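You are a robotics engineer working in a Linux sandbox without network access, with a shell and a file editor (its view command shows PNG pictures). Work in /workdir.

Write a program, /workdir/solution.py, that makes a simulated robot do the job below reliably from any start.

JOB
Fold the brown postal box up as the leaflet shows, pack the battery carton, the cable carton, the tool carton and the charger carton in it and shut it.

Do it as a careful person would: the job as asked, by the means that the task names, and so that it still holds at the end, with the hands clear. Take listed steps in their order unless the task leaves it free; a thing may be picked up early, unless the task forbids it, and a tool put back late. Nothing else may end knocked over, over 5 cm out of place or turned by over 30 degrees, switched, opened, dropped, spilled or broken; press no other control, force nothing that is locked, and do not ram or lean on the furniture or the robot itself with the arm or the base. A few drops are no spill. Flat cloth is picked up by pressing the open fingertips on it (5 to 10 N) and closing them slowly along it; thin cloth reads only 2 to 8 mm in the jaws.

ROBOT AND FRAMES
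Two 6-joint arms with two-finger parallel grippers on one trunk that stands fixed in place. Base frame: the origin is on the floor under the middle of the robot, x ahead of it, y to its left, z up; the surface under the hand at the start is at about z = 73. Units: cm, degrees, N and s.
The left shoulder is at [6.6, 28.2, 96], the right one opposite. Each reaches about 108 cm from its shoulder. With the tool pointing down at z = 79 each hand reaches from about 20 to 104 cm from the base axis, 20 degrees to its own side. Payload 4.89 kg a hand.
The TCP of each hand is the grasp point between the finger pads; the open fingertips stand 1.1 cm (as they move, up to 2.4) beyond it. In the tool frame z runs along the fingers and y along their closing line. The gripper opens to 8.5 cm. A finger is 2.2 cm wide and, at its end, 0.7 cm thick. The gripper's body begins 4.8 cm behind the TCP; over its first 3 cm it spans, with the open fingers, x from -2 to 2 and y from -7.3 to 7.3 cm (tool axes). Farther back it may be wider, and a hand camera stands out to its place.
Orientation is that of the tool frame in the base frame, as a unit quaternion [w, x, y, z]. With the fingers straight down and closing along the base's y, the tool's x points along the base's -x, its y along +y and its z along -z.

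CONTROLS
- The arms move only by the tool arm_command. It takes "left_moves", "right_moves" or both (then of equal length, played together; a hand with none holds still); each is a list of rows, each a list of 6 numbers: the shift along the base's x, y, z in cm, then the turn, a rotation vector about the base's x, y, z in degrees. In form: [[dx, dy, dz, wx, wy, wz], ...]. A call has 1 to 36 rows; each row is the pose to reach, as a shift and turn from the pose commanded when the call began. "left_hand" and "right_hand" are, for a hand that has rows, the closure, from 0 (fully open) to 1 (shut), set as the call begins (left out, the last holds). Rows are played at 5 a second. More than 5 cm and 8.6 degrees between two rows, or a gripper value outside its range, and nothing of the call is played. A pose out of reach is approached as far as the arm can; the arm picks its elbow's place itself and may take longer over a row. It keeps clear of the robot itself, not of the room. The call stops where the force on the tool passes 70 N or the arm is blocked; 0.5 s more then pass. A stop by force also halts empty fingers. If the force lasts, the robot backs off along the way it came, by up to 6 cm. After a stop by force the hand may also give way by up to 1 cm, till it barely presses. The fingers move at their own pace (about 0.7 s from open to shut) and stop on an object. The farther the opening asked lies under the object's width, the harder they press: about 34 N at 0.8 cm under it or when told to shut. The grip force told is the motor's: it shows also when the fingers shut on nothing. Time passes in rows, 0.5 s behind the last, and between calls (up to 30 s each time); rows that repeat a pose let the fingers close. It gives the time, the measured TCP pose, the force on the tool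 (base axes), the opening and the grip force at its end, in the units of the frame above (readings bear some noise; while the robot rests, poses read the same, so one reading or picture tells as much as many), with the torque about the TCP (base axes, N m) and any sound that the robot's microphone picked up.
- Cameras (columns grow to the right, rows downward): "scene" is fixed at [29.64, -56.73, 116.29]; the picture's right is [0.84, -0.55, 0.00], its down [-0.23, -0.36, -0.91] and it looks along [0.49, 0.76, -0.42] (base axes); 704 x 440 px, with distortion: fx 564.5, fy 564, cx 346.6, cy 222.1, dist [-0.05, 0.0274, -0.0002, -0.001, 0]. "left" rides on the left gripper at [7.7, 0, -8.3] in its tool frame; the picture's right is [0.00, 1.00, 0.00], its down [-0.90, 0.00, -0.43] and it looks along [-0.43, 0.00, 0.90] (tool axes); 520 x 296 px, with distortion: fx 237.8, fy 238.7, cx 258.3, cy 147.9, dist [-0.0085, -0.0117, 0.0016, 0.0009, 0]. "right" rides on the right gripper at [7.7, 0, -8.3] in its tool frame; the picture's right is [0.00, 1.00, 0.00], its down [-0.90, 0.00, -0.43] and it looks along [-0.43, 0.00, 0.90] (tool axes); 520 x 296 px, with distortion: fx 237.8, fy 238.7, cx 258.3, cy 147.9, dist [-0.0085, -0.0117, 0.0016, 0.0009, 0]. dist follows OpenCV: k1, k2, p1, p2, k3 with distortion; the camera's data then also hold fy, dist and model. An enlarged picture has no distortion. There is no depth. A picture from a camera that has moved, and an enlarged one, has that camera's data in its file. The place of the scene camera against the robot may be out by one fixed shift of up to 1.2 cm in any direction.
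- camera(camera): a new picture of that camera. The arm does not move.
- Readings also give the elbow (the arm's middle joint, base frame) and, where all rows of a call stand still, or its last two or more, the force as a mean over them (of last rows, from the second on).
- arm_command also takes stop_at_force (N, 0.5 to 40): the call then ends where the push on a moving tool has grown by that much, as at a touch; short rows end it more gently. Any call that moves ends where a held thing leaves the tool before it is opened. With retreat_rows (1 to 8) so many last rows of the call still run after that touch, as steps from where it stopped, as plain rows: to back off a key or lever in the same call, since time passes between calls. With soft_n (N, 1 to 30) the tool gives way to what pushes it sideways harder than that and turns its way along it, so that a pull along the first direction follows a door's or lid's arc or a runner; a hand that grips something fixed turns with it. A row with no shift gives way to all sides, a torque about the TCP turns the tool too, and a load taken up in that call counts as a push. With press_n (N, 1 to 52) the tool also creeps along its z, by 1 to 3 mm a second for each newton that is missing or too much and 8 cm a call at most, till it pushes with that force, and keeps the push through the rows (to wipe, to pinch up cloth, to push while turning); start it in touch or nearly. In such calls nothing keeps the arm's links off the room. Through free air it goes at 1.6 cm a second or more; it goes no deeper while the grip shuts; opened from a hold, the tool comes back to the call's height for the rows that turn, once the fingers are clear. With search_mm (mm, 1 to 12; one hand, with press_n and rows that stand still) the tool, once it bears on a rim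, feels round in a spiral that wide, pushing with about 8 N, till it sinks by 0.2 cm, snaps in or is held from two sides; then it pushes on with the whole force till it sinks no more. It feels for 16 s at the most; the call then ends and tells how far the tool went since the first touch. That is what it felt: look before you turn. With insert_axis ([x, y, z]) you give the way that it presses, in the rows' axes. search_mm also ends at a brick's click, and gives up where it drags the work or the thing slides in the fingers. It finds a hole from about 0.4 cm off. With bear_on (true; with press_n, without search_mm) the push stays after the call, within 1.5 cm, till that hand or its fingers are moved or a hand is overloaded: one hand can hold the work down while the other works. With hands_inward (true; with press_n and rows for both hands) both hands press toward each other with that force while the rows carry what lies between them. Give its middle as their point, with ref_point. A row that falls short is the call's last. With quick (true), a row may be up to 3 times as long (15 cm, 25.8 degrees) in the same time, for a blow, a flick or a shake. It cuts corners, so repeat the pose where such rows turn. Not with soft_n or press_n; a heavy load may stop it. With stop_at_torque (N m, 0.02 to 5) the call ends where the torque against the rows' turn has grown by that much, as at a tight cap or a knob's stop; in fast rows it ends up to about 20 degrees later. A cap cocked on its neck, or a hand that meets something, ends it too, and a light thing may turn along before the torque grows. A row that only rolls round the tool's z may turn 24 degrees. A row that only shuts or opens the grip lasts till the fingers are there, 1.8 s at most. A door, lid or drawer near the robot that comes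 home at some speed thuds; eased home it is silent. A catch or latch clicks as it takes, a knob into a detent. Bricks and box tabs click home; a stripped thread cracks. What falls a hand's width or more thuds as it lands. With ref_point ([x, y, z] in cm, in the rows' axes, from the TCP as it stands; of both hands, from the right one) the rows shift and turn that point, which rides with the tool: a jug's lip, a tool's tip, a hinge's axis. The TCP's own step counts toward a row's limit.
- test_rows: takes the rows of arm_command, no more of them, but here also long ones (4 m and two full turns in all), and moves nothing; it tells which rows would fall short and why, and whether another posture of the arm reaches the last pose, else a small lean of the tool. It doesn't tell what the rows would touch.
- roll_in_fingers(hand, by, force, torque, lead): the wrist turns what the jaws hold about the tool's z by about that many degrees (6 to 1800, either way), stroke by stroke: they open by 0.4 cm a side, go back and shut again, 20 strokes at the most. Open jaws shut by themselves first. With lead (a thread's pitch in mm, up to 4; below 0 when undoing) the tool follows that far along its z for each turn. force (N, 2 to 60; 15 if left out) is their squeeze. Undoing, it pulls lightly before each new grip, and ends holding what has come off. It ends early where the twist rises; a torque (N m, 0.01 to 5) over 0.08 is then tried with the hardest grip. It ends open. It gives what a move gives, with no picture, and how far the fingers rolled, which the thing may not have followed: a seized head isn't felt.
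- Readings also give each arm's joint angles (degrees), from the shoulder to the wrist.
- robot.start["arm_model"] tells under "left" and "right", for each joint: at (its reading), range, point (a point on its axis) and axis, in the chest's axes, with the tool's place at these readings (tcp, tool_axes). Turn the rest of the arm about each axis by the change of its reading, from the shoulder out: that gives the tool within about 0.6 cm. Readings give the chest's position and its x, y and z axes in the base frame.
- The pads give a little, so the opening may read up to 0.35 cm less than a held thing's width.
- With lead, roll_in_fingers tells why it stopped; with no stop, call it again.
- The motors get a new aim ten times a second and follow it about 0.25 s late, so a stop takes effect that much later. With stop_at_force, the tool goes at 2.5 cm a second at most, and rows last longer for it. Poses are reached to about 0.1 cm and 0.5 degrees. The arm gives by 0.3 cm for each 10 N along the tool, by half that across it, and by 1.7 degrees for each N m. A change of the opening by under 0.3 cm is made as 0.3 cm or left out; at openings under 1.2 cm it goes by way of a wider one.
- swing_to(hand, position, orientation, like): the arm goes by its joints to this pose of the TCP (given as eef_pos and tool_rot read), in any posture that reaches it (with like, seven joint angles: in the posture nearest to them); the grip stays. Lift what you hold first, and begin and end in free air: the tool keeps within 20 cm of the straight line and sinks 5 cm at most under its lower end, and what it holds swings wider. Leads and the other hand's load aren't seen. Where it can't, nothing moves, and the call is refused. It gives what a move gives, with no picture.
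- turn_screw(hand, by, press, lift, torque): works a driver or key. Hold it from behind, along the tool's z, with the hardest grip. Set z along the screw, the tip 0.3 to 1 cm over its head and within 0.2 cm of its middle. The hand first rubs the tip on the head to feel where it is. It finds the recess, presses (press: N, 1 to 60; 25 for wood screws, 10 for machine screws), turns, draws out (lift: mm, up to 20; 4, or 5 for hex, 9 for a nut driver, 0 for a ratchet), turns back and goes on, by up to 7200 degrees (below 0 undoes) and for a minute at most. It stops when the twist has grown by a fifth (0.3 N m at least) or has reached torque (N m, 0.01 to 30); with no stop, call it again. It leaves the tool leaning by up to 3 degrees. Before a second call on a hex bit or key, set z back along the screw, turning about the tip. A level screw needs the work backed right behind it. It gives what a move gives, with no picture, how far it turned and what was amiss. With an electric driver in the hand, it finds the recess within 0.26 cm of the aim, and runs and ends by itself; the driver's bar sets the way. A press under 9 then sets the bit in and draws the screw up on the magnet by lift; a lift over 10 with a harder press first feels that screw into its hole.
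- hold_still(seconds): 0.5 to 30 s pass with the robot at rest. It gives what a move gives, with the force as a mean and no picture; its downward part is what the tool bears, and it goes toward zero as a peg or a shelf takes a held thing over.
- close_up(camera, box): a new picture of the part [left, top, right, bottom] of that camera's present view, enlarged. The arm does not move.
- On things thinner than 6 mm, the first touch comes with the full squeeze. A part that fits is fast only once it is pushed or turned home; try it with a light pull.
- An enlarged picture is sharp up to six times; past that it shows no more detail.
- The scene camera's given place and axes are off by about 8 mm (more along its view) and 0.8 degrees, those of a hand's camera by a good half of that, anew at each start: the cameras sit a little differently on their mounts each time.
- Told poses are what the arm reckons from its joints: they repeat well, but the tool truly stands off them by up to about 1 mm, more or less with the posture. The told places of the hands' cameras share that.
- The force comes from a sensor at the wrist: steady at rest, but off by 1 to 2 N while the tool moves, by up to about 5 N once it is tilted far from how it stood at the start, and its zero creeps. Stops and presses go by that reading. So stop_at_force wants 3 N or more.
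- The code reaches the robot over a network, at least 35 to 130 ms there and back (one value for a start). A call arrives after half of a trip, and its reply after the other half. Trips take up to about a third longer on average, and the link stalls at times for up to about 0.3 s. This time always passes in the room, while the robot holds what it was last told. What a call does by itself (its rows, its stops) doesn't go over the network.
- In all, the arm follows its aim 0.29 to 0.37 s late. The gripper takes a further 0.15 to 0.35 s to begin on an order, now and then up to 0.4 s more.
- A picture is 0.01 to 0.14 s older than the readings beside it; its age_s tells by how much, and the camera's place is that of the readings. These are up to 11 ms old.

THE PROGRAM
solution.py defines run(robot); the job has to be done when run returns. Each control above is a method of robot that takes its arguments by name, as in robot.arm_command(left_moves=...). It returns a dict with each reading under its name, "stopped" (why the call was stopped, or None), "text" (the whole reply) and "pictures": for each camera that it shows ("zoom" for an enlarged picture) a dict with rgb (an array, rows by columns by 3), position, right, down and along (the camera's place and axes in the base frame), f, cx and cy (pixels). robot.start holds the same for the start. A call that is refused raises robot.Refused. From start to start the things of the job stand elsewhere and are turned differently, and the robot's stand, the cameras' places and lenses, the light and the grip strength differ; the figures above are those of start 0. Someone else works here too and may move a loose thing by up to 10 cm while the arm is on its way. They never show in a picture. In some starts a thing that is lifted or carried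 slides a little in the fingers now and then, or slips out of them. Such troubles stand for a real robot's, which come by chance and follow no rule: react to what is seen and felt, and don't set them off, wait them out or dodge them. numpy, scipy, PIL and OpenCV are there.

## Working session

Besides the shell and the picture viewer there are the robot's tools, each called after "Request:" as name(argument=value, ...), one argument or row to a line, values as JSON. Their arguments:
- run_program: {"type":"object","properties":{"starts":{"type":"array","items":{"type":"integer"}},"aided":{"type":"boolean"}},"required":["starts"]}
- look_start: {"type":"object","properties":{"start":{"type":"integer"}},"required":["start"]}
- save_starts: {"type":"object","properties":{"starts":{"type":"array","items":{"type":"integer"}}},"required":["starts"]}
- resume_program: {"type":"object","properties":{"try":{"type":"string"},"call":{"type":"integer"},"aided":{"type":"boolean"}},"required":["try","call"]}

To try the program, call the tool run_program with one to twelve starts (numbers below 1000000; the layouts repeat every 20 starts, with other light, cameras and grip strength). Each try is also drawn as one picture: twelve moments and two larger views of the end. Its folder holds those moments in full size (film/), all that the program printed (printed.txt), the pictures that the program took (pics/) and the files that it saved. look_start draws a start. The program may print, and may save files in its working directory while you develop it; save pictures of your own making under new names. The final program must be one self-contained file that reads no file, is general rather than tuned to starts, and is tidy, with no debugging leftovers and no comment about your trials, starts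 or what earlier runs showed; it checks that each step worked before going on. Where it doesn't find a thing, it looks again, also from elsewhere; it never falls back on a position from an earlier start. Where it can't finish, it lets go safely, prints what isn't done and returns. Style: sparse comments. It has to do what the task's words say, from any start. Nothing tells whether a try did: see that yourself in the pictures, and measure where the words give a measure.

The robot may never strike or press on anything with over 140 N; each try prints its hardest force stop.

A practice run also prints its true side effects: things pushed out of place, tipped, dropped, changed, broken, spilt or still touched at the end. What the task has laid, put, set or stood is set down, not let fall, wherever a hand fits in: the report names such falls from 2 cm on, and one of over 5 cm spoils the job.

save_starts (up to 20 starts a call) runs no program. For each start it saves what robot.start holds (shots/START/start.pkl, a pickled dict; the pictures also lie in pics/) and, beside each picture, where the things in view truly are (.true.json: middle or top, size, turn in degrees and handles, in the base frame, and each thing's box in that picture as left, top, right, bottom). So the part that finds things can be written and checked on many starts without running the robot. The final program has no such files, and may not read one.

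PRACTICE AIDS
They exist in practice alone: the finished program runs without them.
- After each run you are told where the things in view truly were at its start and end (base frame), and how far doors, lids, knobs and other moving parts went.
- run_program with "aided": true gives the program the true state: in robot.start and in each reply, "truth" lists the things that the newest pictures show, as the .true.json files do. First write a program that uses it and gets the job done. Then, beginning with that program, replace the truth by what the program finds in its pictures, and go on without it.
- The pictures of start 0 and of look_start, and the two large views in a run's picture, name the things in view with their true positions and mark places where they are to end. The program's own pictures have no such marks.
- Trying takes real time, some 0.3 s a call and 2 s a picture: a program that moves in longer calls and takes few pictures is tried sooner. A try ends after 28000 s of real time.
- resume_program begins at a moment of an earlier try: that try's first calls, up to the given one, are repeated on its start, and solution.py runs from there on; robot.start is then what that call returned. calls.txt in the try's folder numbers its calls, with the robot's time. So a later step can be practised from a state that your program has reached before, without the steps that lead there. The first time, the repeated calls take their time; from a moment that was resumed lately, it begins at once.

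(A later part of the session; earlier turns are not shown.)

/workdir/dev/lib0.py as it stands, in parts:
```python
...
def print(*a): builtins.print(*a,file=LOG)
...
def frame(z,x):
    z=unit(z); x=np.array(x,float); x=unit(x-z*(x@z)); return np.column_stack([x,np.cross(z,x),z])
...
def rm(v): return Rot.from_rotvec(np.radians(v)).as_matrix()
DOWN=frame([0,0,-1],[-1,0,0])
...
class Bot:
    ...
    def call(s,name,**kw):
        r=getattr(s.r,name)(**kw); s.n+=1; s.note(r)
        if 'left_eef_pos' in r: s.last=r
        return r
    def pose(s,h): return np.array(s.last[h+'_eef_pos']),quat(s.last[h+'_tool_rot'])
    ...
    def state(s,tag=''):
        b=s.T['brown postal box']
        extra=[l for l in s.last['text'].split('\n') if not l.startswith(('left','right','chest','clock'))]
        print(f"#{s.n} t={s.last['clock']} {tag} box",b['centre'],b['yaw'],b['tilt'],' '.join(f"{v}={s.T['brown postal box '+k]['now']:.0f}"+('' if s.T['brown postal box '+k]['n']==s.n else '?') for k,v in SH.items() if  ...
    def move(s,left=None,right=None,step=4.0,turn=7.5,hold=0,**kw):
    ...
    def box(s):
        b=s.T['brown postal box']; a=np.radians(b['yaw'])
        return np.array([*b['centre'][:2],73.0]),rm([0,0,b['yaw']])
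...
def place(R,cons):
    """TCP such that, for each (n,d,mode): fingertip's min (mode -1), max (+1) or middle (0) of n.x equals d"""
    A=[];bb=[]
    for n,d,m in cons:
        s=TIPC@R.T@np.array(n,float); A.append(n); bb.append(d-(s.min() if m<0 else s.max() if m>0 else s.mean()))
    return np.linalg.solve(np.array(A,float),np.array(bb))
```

Request:
run_program(
  starts=[3,9],
  aided=true,
)

```text
start 3: the program ran to its end; ended at 49 s after 23 calls; force stops 0; side effects: kit box is still touched; picture: runs/007_start3/film.png
truly, at the start (base frame, cm): brown postal box middle [59.8, 5.0, 73.1], turned 0.0 degrees; battery carton middle [48.4, 45.8, 73.8], turned -141.0 degrees; brown postal box inside top [59.8, 5.2, 73.3], turned 0.0 degrees; cable carton middle [74.9, 42.8, 74.0], turned -164.0 degrees; tool carton middle [46.8, -16.3, 73.9], turned 49.0 degrees; charger carton middle [57.5, -29.3, 74.2], turned 148.0 degrees; brown postal box lid flap middle [59.6, 35.4, 73.1], turned to 0.0 degrees (shut 90.0, open 0.0); brown postal box lid middle [59.6, 25.7, 73.1], turned to 0.0 degrees (shut 90.0, open 0.0); brown postal box left lid wing middle [49.6, 26.0, 73.1], turned to 0.0 degrees (shut 90.0, open 0.0); brown postal box right lid wing middle [69.7, 26.1, 73.1], turned to 0.0 degrees (shut 90.0, open 0.0); brown postal box inner wall middle [59.9, -11.2, 73.1], turned to 0.0 degrees (shut 90.0, open 0.0); brown postal box wall top middle [59.9, -8.4, 73.1], turned to -0.0 degrees (shut 90.0, open 0.0); brown postal box front wall middle [59.9, -5.6, 73.1], turned to -0.0 degrees (shut 90.0, open 0.0); brown postal box left front ear middle [48.8, -5.8, 73.1], turned to -0.0 degrees (shut 90.0, open 0.0); brown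 postal box back wall middle [59.7, 15.6, 73.1], turned to -0.0 degrees (shut 90.0, open 0.0); brown postal box right front ear middle [71.0, -5.7, 73.1], turned to -0.0 degrees (shut 90.0, open 0.0)
truly, at the end (base frame, cm): brown postal box middle [59.9, 5.0, 73.1], turned 1.0 degrees; battery carton middle [48.4, 45.8, 73.8], turned -141.0 degrees; brown postal box inside top [59.9, 5.2, 73.3], turned 1.0 degrees; cable carton middle [74.9, 42.8, 74.0], turned -164.0 degrees; tool carton middle [46.8, -16.3, 73.9], turned 49.0 degrees; charger carton middle [57.5, -29.3, 74.2], turned 148.0 degrees; brown postal box back wall middle [59.8, 15.6, 73.1], turned to 0.2 degrees (shut 90.0, open 0.0); brown postal box left side middle [48.8, 4.9, 73.2], turned to 1.1 degrees (shut 90.0, open 0.0); brown postal box left front ear middle [48.9, -5.8, 73.2], turned to -0.0 degrees (shut 90.0, open 0.0); brown postal box right back ear middle [70.9, 15.7, 73.2], turned to 0.1 degrees (shut 90.0, open 0.0); brown postal box left back ear middle [48.7, 15.5, 73.2], turned to 0.1 degrees (shut 90.0, open 0.0); brown postal box right side middle [71.0, 5.1, 73.2], turned to 0.1 degrees (shut 90.0, open 0.0); brown postal box lid middle [59.7, 25.7, 73.2], turned to -0.2 degrees (shut 90.0, open 0.0); brown postal box front wall middle [60.0, -5.6, 73.2], turned to -0.0 degrees (shut 90.0, open 0.0); brown postal box wall top middle [60.0, -8.4, 73.2], turned to -0.0 degrees (shut 90.0, open 0.0); brown postal box right lid wing middle [69.8, 26.1, 73.2], turned to -0.0 degrees (shut 90.0, open 0.0)
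truly, parts that move: brown postal box lid flap turns from 90 (shut) to 0 (open) degrees: 0 at the start, 0 to 0 on the way, 0 at the end; brown postal box lid turns from 90 (shut) to 0 (open) degrees: 0 at the start, -0.2 to 0 on the way, -0.2 at the end; brown postal box left lid wing turns from 90 (shut) to 0 (open) degrees: 0 at the start, 0 to 0 on the way, -0 at the end; brown postal box right lid wing turns from 90 (shut) to 0 (open) degrees: 0 at the start, 0 to 0 on the way, -0 at the end; brown postal box inner wall turns from 90 (shut) to 0 (open) degrees: 0 at the start, 0 to 0 on the way, -0 at the end; brown postal box wall top turns from 90 (shut) to 0 (open) degrees: -0 at the start, -0 to -0 on the way, -0 at the end; brown postal box front wall turns from 90 (shut) to 0 (open) degrees: -0 at the start, -0 to -0 on the way, -0 at the end; brown postal box left front ear turns from 90 (shut) to 0 (open) degrees: -0 at the start, -0 to -0 on the way, -0 at the end

start 9: the program ran to its end; ended at 48 s after 23 calls; force stops 0; side effects: kit box is still touched; picture: runs/007_start9/film.png
truly, at the start (base frame, cm): brown postal box middle [64.7, -5.9, 73.1], turned 0.0 degrees; battery carton middle [73.5, 31.1, 73.8], turned 64.0 degrees; brown postal box inside top [64.7, -5.8, 73.3], turned 0.0 degrees; cable carton middle [57.8, 33.8, 74.0], turned 54.0 degrees; tool carton middle [51.9, -28.4, 73.9], turned 44.0 degrees; charger carton middle [78.2, -32.9, 74.2], turned 72.0 degrees; brown postal box left lid wing middle [54.7, 15.2, 73.1], turned to 0.0 degrees (shut 90.0, open 0.0); brown postal box lid middle [64.8, 14.8, 73.1], turned to 0.0 degrees (shut 90.0, open 0.0); brown postal box left back ear middle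 [53.6, 4.7, 73.1], turned to 0.0 degrees (shut 90.0, open 0.0); brown postal box lid flap middle [64.8, 24.4, 73.1], turned to 0.0 degrees (shut 90.0, open 0.0); brown postal box back wall middle [64.7, 4.7, 73.1], turned to -0.0 degrees (shut 90.0, open 0.0); brown postal box right lid wing middle [74.9, 15.0, 73.1], turned to 0.0 degrees (shut 90.0, open 0.0); red pressure pad middle [71.5, -54.5, 74.3], turned -90.0 degrees; brown postal box left side middle [53.5, -5.9, 73.1], turned to 0.0 degrees (shut 90.0, open 0.0); brown postal box inner wall middle [64.6, -22.1, 73.1], turned to 0.0 degrees (shut 90.0, open 0.0); new screen middle [62.5, -54.5, 74.0], turned -90.0 degrees
truly, at the end (base frame, cm): brown postal box middle [64.8, -5.9, 73.1], turned 0.0 degrees; battery carton middle [73.5, 31.1, 73.8], turned 64.0 degrees; brown postal box inside top [64.8, -5.8, 73.3], turned 0.0 degrees; cable carton middle [57.8, 33.8, 74.0], turned 54.0 degrees; tool carton middle [51.9, -28.4, 73.9], turned 44.0 degrees; charger carton middle [78.2, -32.9, 74.2], turned 72.0 degrees; brown postal box back wall middle [64.8, 4.7, 73.1], turned to 0.2 degrees (shut 90.0, open 0.0); brown postal box left side middle [53.7, -5.9, 73.2], turned to 0.1 degrees (shut 90.0, open 0.0); brown postal box left front ear middle [53.7, -16.6, 73.2], turned to -0.0 degrees (shut 90.0, open 0.0); brown postal box right back ear middle [75.9, 4.6, 73.2], turned to 0.2 degrees (shut 90.0, open 0.0); brown postal box left back ear middle [53.7, 4.7, 73.2], turned to 0.2 degrees (shut 90.0, open 0.0); brown postal box right side middle [75.9, -6.0, 73.2], turned to 0.1 degrees (shut 90.0, open 0.0); brown postal box lid middle [64.9, 14.8, 73.2], turned to -0.2 degrees (shut 90.0,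 open 0.0); brown postal box front wall middle [64.8, -16.6, 73.2], turned to -0.0 degrees (shut 90.0, open 0.0); brown postal box right lid wing middle [75.0, 15.1, 73.2], turned to -0.0 degrees (shut 90.0, open 0.0); brown postal box left lid wing middle [54.8, 15.2, 73.2], turned to -0.0 degrees (shut 90.0, open 0.0)
truly, parts that move: brown postal box left lid wing turns from 90 (shut) to 0 (open) degrees: 0 at the start, 0 to 0 on the way, -0 at the end; brown postal box lid turns from 90 (shut) to 0 (open) degrees: 0 at the start, -0.2 to 0 on the way, -0.2 at the end; brown postal box left back ear turns from 90 (shut) to 0 (open) degrees: 0 at the start, 0 to 0.2 on the way, 0.2 at the end; brown postal box lid flap turns from 90 (shut) to 0 (open) degrees: 0 at the start, 0 to 0 on the way, 0 at the end; brown postal box back wall turns from 90 (shut) to 0 (open) degrees: -0 at the start, -0 to 0.2 on the way, 0.2 at the end; brown postal box right lid wing turns from 90 (shut) to 0 (open) degrees: 0 at the start, 0 to 0 on the way, -0 at the end; brown postal box left side turns from 90 (shut) to 0 (open) degrees: 0 at the start, 0 to 5.3 on the way, 0.1 at the end; brown postal box inner wall turns from 90 (shut) to 0 (open) degrees: 0 at the start, 0 to 0 on the way, -0 at the end
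```

```bash
cd /workdir; for d in $(ls -d runs/* | tail -2); do cat $d/log.txt; done
```

```text
#3 t=6.9  box [59.8, 5.0, 73.1] 0.0 0  FL [-7.6 -0.8 31.8] FR [-1.7 -0.1  1.6]
#4 t=9.2 [-13.5   -2.99   0.1 ] box [59.8, 5.0, 73.1] 0.0 0  FL [-6.3 -0.9 29.3] FR [-1.7  0.1  1.1] stopped in row 8 (right hand): the force on the tool changed by as much as was asked; the commanded pose now lies on the row's line, as far along as the tool got
#5 t=10.2 [-13.41  -3.03   0.02] box [59.9, 5.0, 73.1] 1.0 0  FL [-5.5 -1.  29.1] FR [-5.6 -0.1  2. ]
#6 t=11.7 (8, array([-13.26,  -3.05,   0.63])) box [59.9, 5.0, 73.1] 1.0 0 Ls=1 FL [-5.2 -1.  29.2] FR [-1.5 -0.3  0.5]
#7 t=13.3 (20, array([-13.02,  -3.04,   1.61])) box [59.9, 5.0, 73.1] 1.0 0 Ls=1 FL [-5.  -0.8 28.8] FR [-1.5 -0.3  0.6]
#8 t=14.9 (35, array([-12.5 ,  -3.  ,   2.65])) box [59.9, 5.0, 73.1] 1.0 0 Ls=1 FL [-5.1 -0.9 28.9] FR [-1.3  0.1  0.4]
#9 t=16.4 (50, array([-11.61,  -3.03,   3.52])) box [59.9, 5.0, 73.1] 1.0 0 Ls=1 FL [-4.8 -0.9 28.8] FR [-1.6  0.   0.8]
#10 t=18.0  box [59.9, 5.0, 73.1] 1.0 0 Ls=1 FL [-4.6 -0.7 28.8] FR [-1.2  0.   0.9]
#12 t=21.0 -12 box [59.9, 5.0, 73.1] 1.0 0 Ls=1 FL [-4.5 -0.9 28.6] FR [-2.7 -0.6  0.9]
#13 t=22.8 -10 box [59.9, 5.0, 73.1] 1.0 0 Ls=1 FL [-4.4 -0.9 28.7] FR [-2.8 -0.8  0.6]
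#14 t=24.3 -8.8 box [59.9, 5.0, 73.1] 1.0 0 Ls=1 FL [-4.3 -0.9 28.5] FR [-2.5 -0.6  0.6]
#15 t=26.7 -14 box [59.9, 5.0, 73.1] 1.0 0 Ls=1 FL [-4.1 -0.8 28.7] FR [-2.  -0.4  1.1]
#16 t=28.9 -10 box [59.9, 5.0, 73.1] 1.0 0 Ls=1 FL [-3.9 -1.  28.8] FR [-2.1 -0.4  1.2]
#17 t=30.4 -8.8 box [59.9, 5.0, 73.1] 1.0 0 Ls=1 FL [-3.8 -0.8 28.8] FR [-2.7 -0.1  0.8]
#18 t=32.0 -7.5 box [59.9, 5.0, 73.1] 1.0 0 Ls=1 FL [-3.6 -0.8 28.4] FR [-2.4 -0.4  0.7]
#19 t=34.2 -12 box [59.9, 5.0, 73.1] 1.0 0 Ls=1 FL [-3.6 -1.1 28.6] FR [-1.8 -0.4  1. ]
#20 t=36.1 -8.8 box [59.9, 5.0, 73.1] 1.0 0 Ls=1 FL [-3.6 -0.8 28.7] FR [-2.7 -0.2  1. ]
#21 t=38.3 -5.5 box [59.9, 5.0, 73.1] 1.0 0 Ls=1 FL [-3.3 -1.  28.5] FR [-2.4 -0.5  1.1]
#22 t=40.6 -11 box [59.9, 5.0, 73.1] 1.0 0 Ls=1 FL [-3.2 -0.9 28.7] FR [-1.8 -0.2  1. ]
#23 t=49.2  box [59.9, 5.0, 73.1] 1.0 0 Ls=1 FL [-2.8 -0.9 28.6] FR [-1.6 -0.2  0.8]
#3 t=6.6  box [64.7, -5.9, 73.1] 0.0 0  FL [-8.6  0.9 30.1] FR [ 0.3 -0.3  0. ]
#4 t=8.8 [-13.54  -3.04   0.09] box [64.7, -5.9, 73.1] 0.0 0  FL [-7.1  0.5 29.7] FR [ 0.9  0.4 -0.1] stopped in row 8 (right hand): the force on the tool changed by as much as was asked; the commanded pose now lies on the row's line, as far along as the tool got
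#5 t=9.7 [-13.49  -3.04   0.04] box [64.7, -5.9, 73.1] 0.0 0  FL [-6.6  0.7 29.6] FR [-3.7 -0.1  1.2]
#6 t=11.2 (8, array([-13.46,  -3.02,   0.58])) box [64.8, -5.9, 73.1] 0.0 0 Ls=5 FL [-4.7 -0.8 29.5] FR [-2.8 -0.6 -1.5]
#7 t=12.6 (20, array([-13.13,  -3.05,   1.58])) box [64.8, -5.9, 73.1] 0.0 0 Ls=1 FL [-4.9 -0.9 29.5] FR [ 0.8 -0.2 -0.9]
#8 t=14.1 (35, array([-12.51,  -2.98,   2.66])) box [64.8, -5.9, 73.1] 0.0 0 Ls=1 FL [-4.9 -0.9 29.3] FR [ 0.  -1.1 -0.7]
#9 t=15.5 (50, array([-11.74,  -2.99,   3.6 ])) box [64.8, -5.9, 73.1] 0.0 0 Ls=1 FL [-4.9 -1.  29.3] FR [ 0.3 -0.1 -0.1]
#10 t=17.0  box [64.8, -5.9, 73.1] 0.0 0 Ls=1 FL [-4.8 -1.  29.3] FR [-0.3  0.   0.2]
#12 t=20.6 -12 box [64.8, -5.9, 73.1] 0.0 0  FL [-4.5 -1.  29.2] FR [-1.2 -0.9  2.1]
#13 t=22.2 -10 box [64.8, -5.9, 73.1] 0.0 0  FL [-4.3 -1.1 29.4] FR [ 0.7 -0.1 -0.3]
#14 t=23.7 -8.8 box [64.8, -5.9, 73.1] 0.0 0  FL [-4.5 -1.  29.3] FR [ 1.1 -0.2 -0.1]
#15 t=26.0 -14 box [64.8, -5.9, 73.1] 0.0 0  FL [-4.4 -0.9 29.6] FR [ 0.8 -0.1  0.3]
#16 t=28.1 -10 box [64.8, -5.9, 73.1] 0.0 0  FL [-4.2 -1.  29.2] FR [ 1.1 -0.1  0.4]
#17 t=29.5 -8.8 box [64.8, -5.9, 73.1] 0.0 0  FL [-3.9 -0.9 29.5] FR [ 0.9  0.3 -0.2]
#18 t=31.0 -7.5 box [64.8, -5.9, 73.1] 0.0 0  FL [-3.9 -1.1 29.2] FR [ 0.8 -0.7  0. ]
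#19 t=33.0 -12 box [64.8, -5.9, 73.1] 0.0 0  FL [-3.6 -1.1 29.4] FR [ 1.  -0.3 -0.1]
#20 t=34.9 -8.8 box [64.8, -5.9, 73.1] 0.0 0  FL [-3.9 -1.  29.3] FR [ 1.3 -0.4  0.1]
#21 t=36.8 -5.5 box [64.8, -5.9, 73.1] 0.0 0  FL [-3.7 -0.8 29.3] FR [ 0.5 -0.5  0.4]
#22 t=39.0 -11 box [64.8, -5.9, 73.1] 0.0 0  FL [-3.9 -1.1 29.5] FR [ 1.2  0.  -0.1]
#23 t=47.6  box [64.8, -5.9, 73.1] 0.0 0  FL [-3.3 -1.  29.2] FR [ 1.2 -0.1 -0.1]
```

```bash
cd /workdir && cat > dev/e3.py <<'EOF'
def run(robot):
    b=Bot(robot); o,B=b.box()
    def P(R,u,v,z,mu=0,mv=0):
        return o+B@place(R,[((1,0,0),u,mu),((0,1,0),v,mv),((0,0,1),z,-1)]),B@R
    RL=rm([-30,0,0])@frame([0,0,-1],[0,-1,0]); RR=rm([0,3 if o[1]>0 else 0,0])@DOWN
    b.move(left=P(RL,0,6,5),right=P(RR,-14,-3,5,1),left_hand=0,right_hand=1)
    b.move(left=P(RL,0,6,-.6),right=P(RR,-13.8,-2,.0,1),step=2)
    b.move(left=b.cmd['left'],hold=6,press_n=30,bear_on=True,insert_axis=[0,0,-1]); b.state()
    loc=lambda: B.T@(b.pose('right')[0]-P(RR,0,0,0,1)[0])
    e=-13.5; d=.5 if o[1]>0 else .7; L=4.85-d
    b.move(right=P(RR,e+d,-2,.0,1),step=.3); b.state(loc())
    for a0,a1 in ((0,8),(8,20),(20,35),(35,50)):
        b.move(right=[P(RR,e+4.85-L*np.cos(t),-2,.0+4.7*np.sin(t),1) for t in np.radians(np.linspace(a0,a1,4)[1:])]); b.state((a1,loc()))
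    b.move(right=[P(RR,-14,-2,3,1),P(RR,-14,-2,.3,1)],hold=2); b.state()
    if b.T['brown postal box left side']['now']<5: return
    RR=rm([0,-20,0])@RR
    b.move(right=P(RR,-14,-3,.1,1))
    for u,z in ((-12,.1),(-10,1.5),(-8.8,3.0),(-14,3.0),(-10,1.5),(-8.8,3.),(-7.5,3.),(-12,3.),(-8.8,3.),(-5.5,2.8),(-11,3.)):
        b.move(right=P(RR,u,-3,z,1),step=1,hold=2); b.state(u)
    b.call('hold_still',seconds=8); b.state()
EOF
sed -i "s/extra=\[l for l/extra=[l[:60] for l/" dev/lib0.py
cat dev/lib0.py dev/e3.py > solution.py
```

```text
(no output)
```

Request:
run_program(
  starts=[3,9],
  aided=true,
)

```text
start 3: the program ran to its end; ended at 15 s after 9 calls; force stops 0; side effects: kit box is still touched; picture: runs/008_start3/film.png
truly, at the start (base frame, cm): brown postal box middle [59.8, 5.0, 73.1], turned 0.0 degrees; battery carton middle [48.4, 45.8, 73.8], turned -141.0 degrees; brown postal box inside top [59.8, 5.2, 73.3], turned 0.0 degrees; cable carton middle [74.9, 42.8, 74.0], turned -164.0 degrees; tool carton middle [46.8, -16.3, 73.9], turned 49.0 degrees; charger carton middle [57.5, -29.3, 74.2], turned 148.0 degrees; brown postal box lid flap middle [59.6, 35.4, 73.1], turned to 0.0 degrees (shut 90.0, open 0.0); brown postal box lid middle [59.6, 25.7, 73.1], turned to 0.0 degrees (shut 90.0, open 0.0); brown postal box left lid wing middle [49.6, 26.0, 73.1], turned to 0.0 degrees (shut 90.0, open 0.0); brown postal box right lid wing middle [69.7, 26.1, 73.1], turned to 0.0 degrees (shut 90.0, open 0.0); brown postal box inner wall middle [59.9, -11.2, 73.1], turned to 0.0 degrees (shut 90.0, open 0.0); brown postal box wall top middle [59.9, -8.4, 73.1], turned to -0.0 degrees (shut 90.0, open 0.0); brown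 postal box front wall middle [59.9, -5.6, 73.1], turned to -0.0 degrees (shut 90.0, open 0.0); brown postal box left front ear middle [48.8, -5.8, 73.1], turned to -0.0 degrees (shut 90.0, open 0.0); brown postal box back wall middle [59.7, 15.6, 73.1], turned to -0.0 degrees (shut 90.0, open 0.0); brown postal box right front ear middle [71.0, -5.7, 73.1], turned to -0.0 degrees (shut 90.0, open 0.0)
truly, at the end (base frame, cm): brown postal box middle [60.1, 5.0, 73.1], turned 1.0 degrees; battery carton middle [48.4, 45.8, 73.8], turned -141.0 degrees; brown postal box inside top [60.1, 5.2, 73.3], turned 1.0 degrees; cable carton middle [74.9, 42.8, 74.0], turned -164.0 degrees; tool carton middle [46.8, -16.3, 73.9], turned 49.0 degrees; charger carton middle [57.5, -29.3, 74.2], turned 148.0 degrees; brown postal box back wall middle [59.9, 15.7, 73.2], turned to 0.5 degrees (shut 90.0, open 0.0); brown postal box left side middle [49.0, 4.9, 73.1], turned to 0.1 degrees (shut 90.0, open 0.0); brown postal box left front ear middle [49.1, -5.9, 73.2], turned to -0.0 degrees (shut 90.0, open 0.0); brown postal box right back ear middle [71.0, 15.8, 73.2], turned to 1.4 degrees (shut 90.0, open 0.0); brown postal box left back ear middle [48.8, 15.4, 73.2], turned to 0.7 degrees (shut 90.0, open 0.0); brown postal box right side middle [71.2, 5.2, 73.2], turned to 0.1 degrees (shut 90.0, open 0.0); brown postal box lid middle [59.7, 25.8, 73.2], turned to -0.5 degrees (shut 90.0, open 0.0); brown postal box right lid wing middle [69.8, 26.2, 73.2], turned to -0.0 degrees (shut 90.0, open 0.0); brown postal box left lid wing middle [49.6, 25.9, 73.2], turned to 0.0 degrees (shut 90.0, open 0.0); brown postal box front wall middle [60.2, -5.6, 73.2], turned to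 0.0 degrees (shut 90.0, open 0.0)
truly, parts that move: brown postal box lid flap turns from 90 (shut) to 0 (open) degrees: 0 at the start, 0 to 0 on the way, 0 at the end; brown postal box lid turns from 90 (shut) to 0 (open) degrees: 0 at the start, -0.5 to 0 on the way, -0.5 at the end; brown postal box left lid wing turns from 90 (shut) to 0 (open) degrees: 0 at the start, 0 to 0 on the way, 0 at the end; brown postal box right lid wing turns from 90 (shut) to 0 (open) degrees: 0 at the start, 0 to 0 on the way, -0 at the end; brown postal box inner wall turns from 90 (shut) to 0 (open) degrees: 0 at the start, 0 to 0 on the way, 0 at the end; brown postal box wall top turns from 90 (shut) to 0 (open) degrees: -0 at the start, -0 to -0 on the way, -0 at the end; brown postal box front wall turns from 90 (shut) to 0 (open) degrees: -0 at the start, -0 to -0 on the way, 0 at the end; brown postal box left front ear turns from 90 (shut) to 0 (open) degrees: -0 at the start, -0 to -0 on the way, -0 at the end

start 9: the program ran to its end; ended at 15 s after 9 calls; force stops 0; side effects: kit box is still touched; picture: runs/008_start9/film.png
truly, at the start (base frame, cm): brown postal box middle [64.7, -5.9, 73.1], turned 0.0 degrees; battery carton middle [73.5, 31.1, 73.8], turned 64.0 degrees; brown postal box inside top [64.7, -5.8, 73.3], turned 0.0 degrees; cable carton middle [57.8, 33.8, 74.0], turned 54.0 degrees; tool carton middle [51.9, -28.4, 73.9], turned 44.0 degrees; charger carton middle [78.2, -32.9, 74.2], turned 72.0 degrees; brown postal box left lid wing middle [54.7, 15.2, 73.1], turned to 0.0 degrees (shut 90.0, open 0.0); brown postal box lid middle [64.8, 14.8, 73.1], turned to 0.0 degrees (shut 90.0, open 0.0); brown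 postal box left back ear middle [53.6, 4.7, 73.1], turned to 0.0 degrees (shut 90.0, open 0.0); brown postal box lid flap middle [64.8, 24.4, 73.1], turned to 0.0 degrees (shut 90.0, open 0.0); brown postal box back wall middle [64.7, 4.7, 73.1], turned to -0.0 degrees (shut 90.0, open 0.0); brown postal box right lid wing middle [74.9, 15.0, 73.1], turned to 0.0 degrees (shut 90.0, open 0.0); red pressure pad middle [71.5, -54.5, 74.3], turned -90.0 degrees; brown postal box left side middle [53.5, -5.9, 73.1], turned to 0.0 degrees (shut 90.0, open 0.0); brown postal box inner wall middle [64.6, -22.1, 73.1], turned to 0.0 degrees (shut 90.0, open 0.0); new screen middle [62.5, -54.5, 74.0], turned -90.0 degrees
truly, at the end (base frame, cm): brown postal box middle [65.0, -5.9, 73.1], turned 0.0 degrees; battery carton middle [73.5, 31.1, 73.8], turned 64.0 degrees; brown postal box inside top [65.0, -5.7, 73.3], turned 0.0 degrees; cable carton middle [57.8, 33.8, 74.0], turned 54.0 degrees; tool carton middle [51.9, -28.4, 73.9], turned 44.0 degrees; charger carton middle [78.2, -32.9, 74.2], turned 72.0 degrees; brown postal box back wall middle [65.0, 4.7, 73.2], turned to 0.3 degrees (shut 90.0, open 0.0); brown postal box left side middle [53.9, -5.9, 73.2], turned to 2.4 degrees (shut 90.0, open 0.0); brown postal box left front ear middle [54.0, -16.7, 73.3], turned to -0.0 degrees (shut 90.0, open 0.0); brown postal box left back ear middle [53.9, 4.6, 73.2], turned to 0.2 degrees (shut 90.0, open 0.0); brown postal box right back ear middle [76.1, 4.7, 73.2], turned to 0.2 degrees (shut 90.0, open 0.0); brown postal box right side middle [76.1, -5.8, 73.2], turned to 0.2 degrees (shut 90.0, open 0.0); brown postal box lid middle [65.0, 14.8, 73.2], turned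 to -0.3 degrees (shut 90.0, open 0.0); brown postal box left lid wing middle [54.9, 15.1, 73.2], turned to -0.0 degrees (shut 90.0, open 0.0); brown postal box right lid wing middle [75.0, 15.2, 73.2], turned to -0.0 degrees (shut 90.0, open 0.0); brown postal box front wall middle [65.1, -16.5, 73.2], turned to -0.0 degrees (shut 90.0, open 0.0)
truly, parts that move: brown postal box left lid wing turns from 90 (shut) to 0 (open) degrees: 0 at the start, 0 to 0 on the way, -0 at the end; brown postal box lid turns from 90 (shut) to 0 (open) degrees: 0 at the start, -0.3 to 0 on the way, -0.3 at the end; brown postal box left back ear turns from 90 (shut) to 0 (open) degrees: 0 at the start, 0 to 0.2 on the way, 0.2 at the end; brown postal box lid flap turns from 90 (shut) to 0 (open) degrees: 0 at the start, 0 to 0 on the way, 0 at the end; brown postal box back wall turns from 90 (shut) to 0 (open) degrees: -0 at the start, -0 to 0.3 on the way, 0.3 at the end; brown postal box right lid wing turns from 90 (shut) to 0 (open) degrees: 0 at the start, 0 to 0 on the way, -0 at the end; brown postal box left side turns from 90 (shut) to 0 (open) degrees: 0 at the start, 0 to 14.5 on the way, 2.4 at the end; brown postal box inner wall turns from 90 (shut) to 0 (open) degrees: 0 at the start, 0 to 0 on the way, 0 at the end
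```

```bash
cd /workdir; for d in $(ls -d runs/* | tail -2); do cat $d/log.txt; done
```

```text
#3 t=6.9  box [59.8, 5.0, 73.1] 0.0 0  FL [-7.7 -0.8 31.9] FR [-0.2  0.   0.4]
#4 t=8.3 [-13.36  -2.02   0.02] box [59.9, 5.0, 73.1] 1.0 0  FL [-4.4 -0.9 27.8] FR [-7.8 -1.3  2. ]
#5 t=9.7 (8, array([-13.27,  -2.03,   0.52])) box [60.0, 5.0, 73.1] 1.0 0 Ls=6 FL [-2.7 -1.9 29.9] FR [-6.4 -0.9 -2.2]
#6 t=11.0 (20, array([-13.09,  -2.04,   1.38])) box [60.0, 5.0, 73.3] 1.0 1 Ls=12 LBe=1 RBe=1 B=2 FL [-1.6 -0.5 29.6] FR [-7.9 -1.3 -2.5]
#7 t=12.4 (35, array([-12.3 ,  -2.05,   2.7 ])) box [60.1, 5.0, 73.1] 1.0 0 LBe=1 RBe=1 FL [-1.3 -0.8 29.4] FR [-0.4  0.4 -0.7]
#8 t=13.8 (50, array([-11.47,  -2.04,   3.59])) box [60.1, 5.0, 73.1] 1.0 0 LBe=1 RBe=1 FL [-1.6 -1.  29.6] FR [ 0.   0.1 -0.5]
#9 t=15.3  box [60.1, 5.0, 73.1] 1.0 0 LBe=1 RBe=1 FL [-1.5 -0.7 29.4] FR [0.  0.  0.4]
#3 t=6.6  box [64.7, -5.9, 73.1] 0.0 0  FL [-8.5  1.  30. ] FR [ 0.1 -0.2  0.3]
#4 t=8.1 [-13.26  -2.11   0.02] box [64.9, -5.9, 73.1] 0.0 0  FL [-1.5 -0.5 29. ] FR [-11.7  -3.    2.6]
#5 t=9.3 (8, array([-13.18,  -2.08,   0.48])) box [65.0, -5.9, 73.1] 0.0 0 Ls=6 FL [-1.3 -0.4 28.9] FR [-8.6 -3.8 -1.9]
#6 t=10.6 (20, array([-13.  ,  -2.06,   1.37])) box [65.0, -5.9, 73.2] 0.0 0 Ls=14 FL [-0.6 -0.3 28.5] FR [-8.3 -1.3 -2.8]
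#7 t=11.9 (35, array([-12.12,  -2.02,   2.72])) box [65.0, -5.9, 73.1] 0.0 0 Ls=2 FL [-0.5 -0.5 28.2] FR [-0.1  0.  -0.7]
#8 t=13.1 (50, array([-11.42,  -2.  ,   3.59])) box [65.0, -5.9, 73.1] 0.0 0 Ls=2 FL [-0.9 -0.3 29. ] FR [ 0.2 -0.2 -0.6]
#9 t=14.6  box [65.0, -5.9, 73.1] 0.0 0 Ls=2 FL [-0.8 -0.6 28.7] FR [0.3 0.  0.3]
```

```bash
cd /workdir && cat > dev/e3.py <<'EOF'
def run(robot):
    b=Bot(robot); o,B=b.box()
    def P(R,u,v,z,mu=0,mv=0):
        return o+B@place(R,[((1,0,0),u,mu),((0,1,0),v,mv),((0,0,1),z,-1)]),B@R
    RL=rm([-30,0,0])@frame([0,0,-1],[0,-1,0]); RR=DOWN
    b.move(left=P(RL,0,5,5),right=P(RR,-14,-3,5,1),left_hand=0,right_hand=1)
    b.move(left=P(RL,0,5,-.6),right=P(RR,-13.8,-2,.0,1),step=2)
    b.move(left=P(RL,-.45,5,-.6),step=.08,hold=2,press_n=40,bear_on=True,insert_axis=[0,0,-1]); b.state()
    loc=lambda: B.T@(b.pose('right')[0]-P(RR,0,0,0,1)[0])
    e=-13.5; d=.6; L=4.85-d
    b.move(right=P(RR,e+d,-2,.0,1),step=.3); b.state(loc())
    for a0,a1 in ((0,15),(15,22),(22,30),(30,38)):
        b.move(right=[P(RR,e+4.85-L*np.cos(t),-2,.0+4.7*np.sin(t),1) for t in np.radians(np.linspace(a0,a1,4)[1:])]); b.state((a1,loc()))
    b.move(right=[P(RR,-13,-2,1.5,1),P(RR,-14,-2,.3,1)],step=.5,hold=2); b.state()
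    if b.T['brown postal box left side']['now']<5: return
    RR=rm([0,-12,0])@RR
    o,B=b.box()
    b.move(right=P(RR,-14,-3,.05,1))
    for u,z in ((-12.8,.8),(-11.5,2),(-10,2.5),(-14,2.5),(-8.8,3.0),(-12,3.0),(-8.8,3.),(-7.5,3.),(-12,3.),(-8.8,3.),(-7.5,3.),(-6.5,2.8),(-11,3.)):
        b.move(right=P(RR,u,-3,z,1),step=1,hold=2); b.state(loc())
    for i in range(3): b.call('hold_still',seconds=8); b.state()
EOF
cat dev/lib0.py dev/e3.py > solution.py
```

```text
(no output)
```

Request:
run_program(
  starts=[9],
  aided=true,
)

```text
start 9: the program ran to its end; ended at 65 s after 26 calls; force stops 0; side effects: kit box is still touched; picture: runs/009_start9/film.png
truly, at the start (base frame, cm): brown postal box middle [64.7, -5.9, 73.1], turned 0.0 degrees; battery carton middle [73.5, 31.1, 73.8], turned 64.0 degrees; brown postal box inside top [64.7, -5.8, 73.3], turned 0.0 degrees; cable carton middle [57.8, 33.8, 74.0], turned 54.0 degrees; tool carton middle [51.9, -28.4, 73.9], turned 44.0 degrees; charger carton middle [78.2, -32.9, 74.2], turned 72.0 degrees; brown postal box left lid wing middle [54.7, 15.2, 73.1], turned to 0.0 degrees (shut 90.0, open 0.0); brown postal box lid middle [64.8, 14.8, 73.1], turned to 0.0 degrees (shut 90.0, open 0.0); brown postal box left back ear middle [53.6, 4.7, 73.1], turned to 0.0 degrees (shut 90.0, open 0.0); brown postal box lid flap middle [64.8, 24.4, 73.1], turned to 0.0 degrees (shut 90.0, open 0.0); brown postal box back wall middle [64.7, 4.7, 73.1], turned to -0.0 degrees (shut 90.0, open 0.0); brown postal box right lid wing middle [74.9, 15.0, 73.1], turned to 0.0 degrees (shut 90.0, open 0.0); red pressure pad middle [71.5, -54.5, 74.3], turned -90.0 degrees; brown postal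 box left side middle [53.5, -5.9, 73.1], turned to 0.0 degrees (shut 90.0, open 0.0); brown postal box inner wall middle [64.6, -22.1, 73.1], turned to 0.0 degrees (shut 90.0, open 0.0); new screen middle [62.5, -54.5, 74.0], turned -90.0 degrees
truly, at the end (base frame, cm): brown postal box middle [65.4, -5.7, 73.1], turned 1.0 degrees; battery carton middle [73.5, 31.1, 73.8], turned 64.0 degrees; brown postal box inside top [65.4, -5.6, 73.3], turned 1.0 degrees; cable carton middle [57.8, 33.8, 74.0], turned 54.0 degrees; tool carton middle [51.9, -28.4, 73.9], turned 44.0 degrees; charger carton middle [78.2, -32.9, 74.2], turned 72.0 degrees; brown postal box back wall middle [65.2, 4.9, 73.2], turned to 0.5 degrees (shut 90.0, open 0.0); brown postal box left side middle [54.6, -6.0, 74.3], turned to 27.1 degrees (shut 90.0, open 0.0); brown postal box left front ear middle [54.8, -16.7, 74.3], turned to -0.0 degrees (shut 90.0, open 0.0); brown postal box left back ear middle [54.4, 4.6, 74.3], turned to 0.2 degrees (shut 90.0, open 0.0); brown postal box right back ear middle [76.3, 5.1, 73.2], turned to 0.2 degrees (shut 90.0, open 0.0); brown postal box right side middle [76.5, -5.5, 73.2], turned to 0.5 degrees (shut 90.0, open 0.0); brown postal box lid middle [64.9, 15.0, 73.2], turned to -0.5 degrees (shut 90.0, open 0.0); brown postal box front wall middle [65.7, -16.3, 73.2], turned to -0.0 degrees (shut 90.0, open 0.0); brown postal box left lid wing middle [54.9, 15.1, 73.2], turned to 0.0 degrees (shut 90.0, open 0.0); brown postal box wall top middle [65.7, -19.1, 73.2], turned to -0.0 degrees (shut 90.0, open 0.0)
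truly, parts that move: brown postal box left lid wing turns from 90 (shut) to 0 (open) degrees: 0 at the start, 0 to 0 on the way, 0 at the end; brown postal box lid turns from 90 (shut) to 0 (open) degrees: 0 at the start, -0.5 to 0 on the way, -0.5 at the end; brown postal box left back ear turns from 90 (shut) to 0 (open) degrees: 0 at the start, 0 to 0.2 on the way, 0.2 at the end; brown postal box lid flap turns from 90 (shut) to 0 (open) degrees: 0 at the start, 0 to 0 on the way, 0 at the end; brown postal box back wall turns from 90 (shut) to 0 (open) degrees: -0 at the start, -0 to 0.5 on the way, 0.5 at the end; brown postal box right lid wing turns from 90 (shut) to 0 (open) degrees: 0 at the start, 0 to 0 on the way, -0 at the end; brown postal box left side turns from 90 (shut) to 0 (open) degrees: 0 at the start, 0 to 58.7 on the way, 27.1 at the end; brown postal box inner wall turns from 90 (shut) to 0 (open) degrees: 0 at the start, 0 to 0 on the way, -0 at the end
```

```bash
cd /workdir; for d in $(ls -d runs/* | tail -1); do cat $d/log.txt; done
```

```text
#3 t=6.8  box [64.7, -5.9, 73.1] 0.0 0  FL [ 1.6 -0.7 39. ] FR [ 0.2 -0.4  0.2]
#4 t=8.1 [-13.48  -2.06   0.  ] box [64.7, -5.9, 73.1] 0.0 0  FL [ 2.1 -0.3 38.2] FR [-15.4  -1.9   3.5]
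#5 t=9.3 (15, array([-13.31,  -2.08,   1.06])) box [64.8, -5.9, 73.1] 0.0 0 Ls=12 FL [ 1.9 -0.1 38.4] FR [-12.  -2.  -2.]
#6 t=10.6 (22, array([-13.15,  -2.09,   1.58])) box [64.8, -5.9, 73.1] 0.0 0 Ls=19 FL [ 2.  -0.3 37.9] FR [-11.   -3.1  -2. ]
#7 t=11.9 (30, array([-12.86,  -2.09,   2.25])) box [64.8, -5.9, 73.1] 0.0 0 Ls=27 FL [ 1.8 -0.2 38. ] FR [-10.9  -2.5   0. ]
#8 t=13.1 (38, array([-12.52,  -2.11,   2.86])) box [64.8, -5.9, 73.1] 0.0 0 Ls=36 FL [ 1.9 -0.1 37.9] FR [-10.5  -2.4   1.7]
#9 t=15.8  box [64.8, -5.9, 73.1] 0.0 0 Ls=14 FL [ 0.8 -0.4 38.4] FR [0.6 0.  0. ]
#11 t=18.3 [-13.22  -3.03   0.84] box [64.8, -5.9, 73.1] 0.0 0 Ls=18 FL [ 1.2 -0.3 37.9] FR [-8.4  0.3  0.9]
#12 t=19.8 [-12.16  -3.12   2.25] box [65.2, -5.8, 73.1] 1.0 0 Ls=36 FL [ 1.5 -0.3 40.2] FR [-16.8  -3.1   6.8]
#13 t=21.2 [-10.21  -3.     2.54] box [65.5, -5.7, 73.1] 2.0 0 Ls=59 FL [ 2.6  0.4 38.9] FR [-4.2  0.2  1.2]
#14 t=23.1 [-14.1   -3.03   2.59] box [65.5, -5.7, 73.1] 2.0 0 Ls=27 FL [ 2.2  0.3 39.3] FR [ 0.4 -0.4  0.4]
#15 t=25.4 [-8.87 -3.08  3.01] box [65.5, -5.7, 73.1] 2.0 0 Ls=27 FL [ 2.2  0.4 39.3] FR [ 0.4 -0.6 -0.5]
#16 t=27.2 [-12.09  -3.     3.06] box [65.5, -5.7, 73.1] 2.0 0 Ls=27 FL [ 1.9  0.4 39.2] FR [ 0.9  0.1 -0.3]
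#17 t=29.1 [-8.9  -3.06  3.05] box [65.5, -5.7, 73.1] 2.0 0 Ls=27 FL [ 1.6  0.5 39.2] FR [ 0.5 -0.3  0. ]
#18 t=30.6 [-7.55 -3.02  3.02] box [65.5, -5.7, 73.1] 2.0 0 Ls=27 FL [ 1.9  0.4 39. ] FR [ 0.3 -0.3  0. ]
#19 t=32.6 [-12.1   -3.     3.03] box [65.5, -5.7, 73.1] 2.0 0 Ls=27 FL [ 1.6  0.5 39.5] FR [ 0.6 -0.7  0. ]
#20 t=34.5 [-8.93 -3.03  3.01] box [65.5, -5.7, 73.1] 2.0 0 Ls=27 FL [ 1.7  0.3 39.3] FR [ 0.8 -0.3  0.4]
#21 t=35.9 [-7.57 -3.02  3.03] box [65.5, -5.7, 73.1] 2.0 0 Ls=27 FL [ 1.6  0.3 39.4] FR [ 0.2 -0.4 -0.1]
#22 t=37.4 [-6.64 -3.07  2.83] box [65.5, -5.7, 73.1] 2.0 0 Ls=27 FL [ 1.3  0.6 39.2] FR [-0.2  0.  -0.1]
#23 t=39.5 [-11.12  -3.     3.03] box [65.5, -5.7, 73.1] 1.0 0 Ls=27 FL [ 1.3  0.8 39.5] FR [ 0.6  0.  -0.4]
#24 t=48.0  box [65.5, -5.7, 73.1] 1.0 0 Ls=27 FL [ 0.9  0.8 39.5] FR [ 0.6  0.4 -0.2]
#25 t=56.5  box [65.4, -5.7, 73.1] 1.0 0 Ls=27 FL [ 0.9  0.7 39.4] FR [ 0.6  0.1 -0.1]
#26 t=65.1  box [65.4, -5.7, 73.1] 1.0 0 Ls=27 FL [ 0.7  0.7 39.6] FR [ 0.6  0.2 -0.4]
```

```bash
cd /workdir && cat > dev/e4.py <<'EOF'
def run(robot):
    b=Bot(robot); b.call('camera',camera='scene'); o,B=b.box()
    B=rm([0,0,1.5])
    def P(R,u,v,z,mu=0,mv=0):
        return o+B@place(R,[((1,0,0),u,mu),((0,1,0),v,mv),((0,0,1),z,-1)]),B@R
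    RR=DOWN
    def at(a,r=4.0):
        t=np.radians(a); return P(RR,-8.65-r*np.cos(t)-.15*np.sin(t),-3,.15+r*np.sin(t)-.15*np.cos(t),1)
    b.move(right=P(RR,-13.6,-3,1,1),hold=3); b.state()
    b.move(right=[P(RR,-13,-3,1,1),P(RR,-12.1,-3,2.2,1),P(RR,-11,-3,3.1,1)],step=1,hold=3); b.state()
    b.move(right=P(RR,-10,-3,3.5,1),hold=3); b.state()
    cur=75
    for tg in (90,None,75,90,120,105,90,None,90,120,150,120,90,None,90,150,172,150,120,90,None,90,110):
        if tg is None:
            b.move(right=[at(90),P(RR,-11,-3,2.5,1),P(RR,-13,-3,1.5,1)],step=1.5,hold=3); b.state('free'); 
            b.move(right=[P(RR,-11,-3,3,1)],step=1.5); cur=90
        elif tg<90:
            b.move(right=P(RR,-10,-3,3.5,1),hold=3); b.state()
        else:
            b.move(right=[at(a) for a in np.linspace(cur,tg,2+int(abs(tg-cur)/12))[1:]],step=1.5,hold=3); b.state(tg); cur=tg
        print('     ',b.last.get('right_mean force'))
EOF
cat dev/lib0.py dev/e4.py > solution.py
```

```text
(no output)
```

Request:
resume_program(
  try="009_start9",
  call=14,
  aided=true,
)

```text
start 9: the program ran to its end; ended at 77 s after 31 calls; force stops 1, the hardest at 77 N; side effects: kit box is still touched; kit box left side is still touched; picture: runs/010_start9/film.png
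truly, at the start (base frame, cm): brown postal box middle [64.7, -5.9, 73.1], turned 0.0 degrees; battery carton middle [73.5, 31.1, 73.8], turned 64.0 degrees; brown postal box inside top [64.7, -5.8, 73.3], turned 0.0 degrees; cable carton middle [57.8, 33.8, 74.0], turned 54.0 degrees; tool carton middle [51.9, -28.4, 73.9], turned 44.0 degrees; charger carton middle [78.2, -32.9, 74.2], turned 72.0 degrees; brown postal box left lid wing middle [54.7, 15.2, 73.1], turned to 0.0 degrees (shut 90.0, open 0.0); brown postal box lid middle [64.8, 14.8, 73.1], turned to 0.0 degrees (shut 90.0, open 0.0); brown postal box left back ear middle [53.6, 4.7, 73.1], turned to 0.0 degrees (shut 90.0, open 0.0); brown postal box lid flap middle [64.8, 24.4, 73.1], turned to 0.0 degrees (shut 90.0, open 0.0); brown postal box back wall middle [64.7, 4.7, 73.1], turned to -0.0 degrees (shut 90.0, open 0.0); brown postal box right lid wing middle [74.9, 15.0, 73.1], turned to 0.0 degrees (shut 90.0, open 0.0); red pressure pad middle [71.5, -54.5, 74.3], turned -90.0 degrees; brown postal box left side middle [53.5, -5.9, 73.1], turned to 0.0 degrees (shut 90.0, open 0.0); brown postal box inner wall middle [64.6, -22.1, 73.1], turned to 0.0 degrees (shut 90.0, open 0.0); new screen middle [62.5, -54.5, 74.0], turned -90.0 degrees
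truly, at the end (base frame, cm): brown postal box middle [66.0, -5.1, 73.1], turned 8.0 degrees; battery carton middle [73.5, 31.1, 73.8], turned 64.0 degrees; brown postal box inside top [65.9, -4.9, 73.3], turned 8.0 degrees; cable carton middle [57.8, 33.8, 74.0], turned 54.0 degrees; tool carton middle [51.9, -28.4, 73.9], turned 44.0 degrees; charger carton middle [78.2, -32.9, 74.2], turned 72.0 degrees; brown postal box left side middle [57.7, -6.3, 75.6], turned to 97.8 degrees (shut 90.0, open 0.0); brown postal box back wall middle [64.4, 5.4, 73.2], turned to 0.3 degrees (shut 90.0, open 0.0); brown postal box left front ear middle [59.3, -16.9, 75.6], turned to -0.4 degrees (shut 90.0, open 0.0); brown postal box left back ear middle [54.7, 3.4, 75.8], turned to -36.3 degrees (shut 90.0, open 0.0); brown postal box right back ear middle [75.4, 7.0, 73.2], turned to 0.2 degrees (shut 90.0, open 0.0); brown postal box right side middle [77.0, -3.5, 73.2], turned to 0.4 degrees (shut 90.0, open 0.0); brown postal box front wall middle [67.5, -15.6, 73.2], turned to 0.0 degrees (shut 90.0, open 0.0); brown postal box lid middle [63.0, 15.4, 73.2], turned to -0.3 degrees (shut 90.0, open 0.0); brown postal box wall top middle [67.9, -18.4, 73.2], turned to -0.0 degrees (shut 90.0, open 0.0); brown postal box inner wall middle [68.3, -21.1, 73.2], turned to -0.0 degrees (shut 90.0, open 0.0)
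truly, parts that move: brown postal box left lid wing turns from 90 (shut) to 0 (open) degrees: 0 at the start, 0 to 0 on the way, 0 at the end; brown postal box lid turns from 90 (shut) to 0 (open) degrees: 0 at the start, -0.5 to 0 on the way, -0.3 at the end; brown postal box left back ear turns from 90 (shut) to 0 (open) degrees: 0 at the start, -68.9 to 0.2 on the way, -36.3 at the end; brown postal box lid flap turns from 90 (shut) to 0 (open) degrees: 0 at the start, 0 to 0 on the way, 0 at the end; brown postal box back wall turns from 90 (shut) to 0 (open) degrees: -0 at the start, -0 to 0.6 on the way, 0.3 at the end; brown postal box right lid wing turns from 90 (shut) to 0 (open) degrees: 0 at the start, 0 to 0 on the way, -0 at the end; brown postal box left side turns from 90 (shut) to 0 (open) degrees: 0 at the start, 0 to 134.4 on the way, 97.8 at the end; brown postal box inner wall turns from 90 (shut) to 0 (open) degrees: 0 at the start, 0 to 0 on the way, -0 at the end
```

```bash
cd /workdir; for d in $(ls -d runs/* | tail -1); do cat $d/log.txt | sed 's/FL \[[^]]*\]//; s/FR \[[^]]*\]//' | tr -d '\n' | sed 's/#/\n#/g'; done
```

```text
#2 t=25.7  box [65.5, -5.7, 73.1] 2.0 0 Ls=27  
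#3 t=27.9  box [65.5, -5.7, 73.1] 2.0 0 Ls=61  
#4 t=29.4  box [65.5, -5.7, 73.1] 2.0 0 Ls=75  
#5 t=31.1 90 box [65.5, -5.7, 73.1] 2.0 0 Ls=89        [-3.08, -0.21, -1.52]
#6 t=33.3 free box [65.5, -5.7, 73.1] 2.0 0 Ls=45        None
#8 t=35.9  box [65.5, -5.7, 73.1] 2.0 0 Ls=76        [-1.7, -0.13, -1.35]
#9 t=37.3 90 box [65.5, -5.7, 73.1] 2.0 0 Ls=90        [-3.16, -0.1, -1.39]
#10 t=39.2 120 box [66.0, -5.4, 73.1] 4.0 0 Ls=99        [-25.52, -4.28, 12.7]
#11 t=40.9 105 box [66.0, -5.4, 73.1] 4.0 0 Ls=94        [-5.37, -0.89, -0.65]
#12 t=42.5 90 box [66.0, -5.4, 73.1] 4.0 0 Ls=83        [-1.21, -0.23, -0.52]
#13 t=44.8 free box [66.0, -5.4, 73.1] 4.0 0 Ls=53        None
#15 t=47.5 90 box [66.0, -5.4, 73.1] 4.0 0 Ls=83        [-1.9, 0.29, -0.37]
#16 t=49.4 120 box [66.1, -5.4, 73.1] 4.0 0 Ls=98        [-25.58, -3.91, 15.1]
#17 t=51.2 150 box [66.2, -5.0, 73.1] 7.0 0 Ls=128 LBe=-69 B=1        [-15.0, 0.84, 25.01]
#18 t=53.1 120 box [66.0, -5.1, 73.1] 7.0 0 Ls=122 LBe=-65 B=1        [0.15, 0.38, -0.22]
#19 t=55.0 90 box [66.0, -5.1, 73.1] 7.0 0 Ls=122 LBe=-65        [-0.33, -0.1, -0.27]
#20 t=57.2 free box [65.9, -5.1, 73.1] 7.0 0 Ls=122 LBe=-65        None
#22 t=60.1 90 box [65.9, -5.1, 73.1] 7.0 0 Ls=122 LBe=-65        [-0.22, 0.14, -0.19]
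#23 t=62.6 150 box [66.0, -5.1, 73.1] 8.0 0 Ls=124 LBe=-68        [-27.04, -4.78, 27.51]
#24 t=63.7 172 box [66.0, -5.1, 73.1] 8.0 0 Ls=128 LBe=-47   stops so far: 1, the hardest at 77 N stopped in row 4 (right hand): the force on the tool passed       [-42.69, -8.63, 57.48]
#25 t=65.6 150 box [66.0, -5.1, 73.1] 8.0 0 Ls=134 LBe=-52   stops so far: 1, the hardest at 77 N      [-10.23, 2.46, 16.0]
#26 t=67.5 120 box [66.0, -5.1, 73.1] 8.0 0 Ls=109 LBe=-36   stops so far: 1, the hardest at 77 N      [-1.54, -0.73, -0.74]
#27 t=70.2 90 box [66.0, -5.1, 73.1] 8.0 0 Ls=82 LBe=-36   stops so far: 1, the hardest at 77 N      [0.24, 0.03, -0.26]
#28 t=72.5 free box [66.0, -5.1, 73.1] 8.0 0 Ls=82 LBe=-36   stops so far: 1, the hardest at 77 N      None
#30 t=75.2 90 box [66.0, -5.1, 73.1] 8.0 0 Ls=82 LBe=-36   stops so far: 1, the hardest at 77 N      [0.0, -0.1, -0.33]
#31 t=76.9 110 box [66.0, -5.1, 73.1] 8.0 0 Ls=98 LBe=-36   stops so far: 1, the hardest at 77 N      [-1.79, 0.04, 0.02]
```

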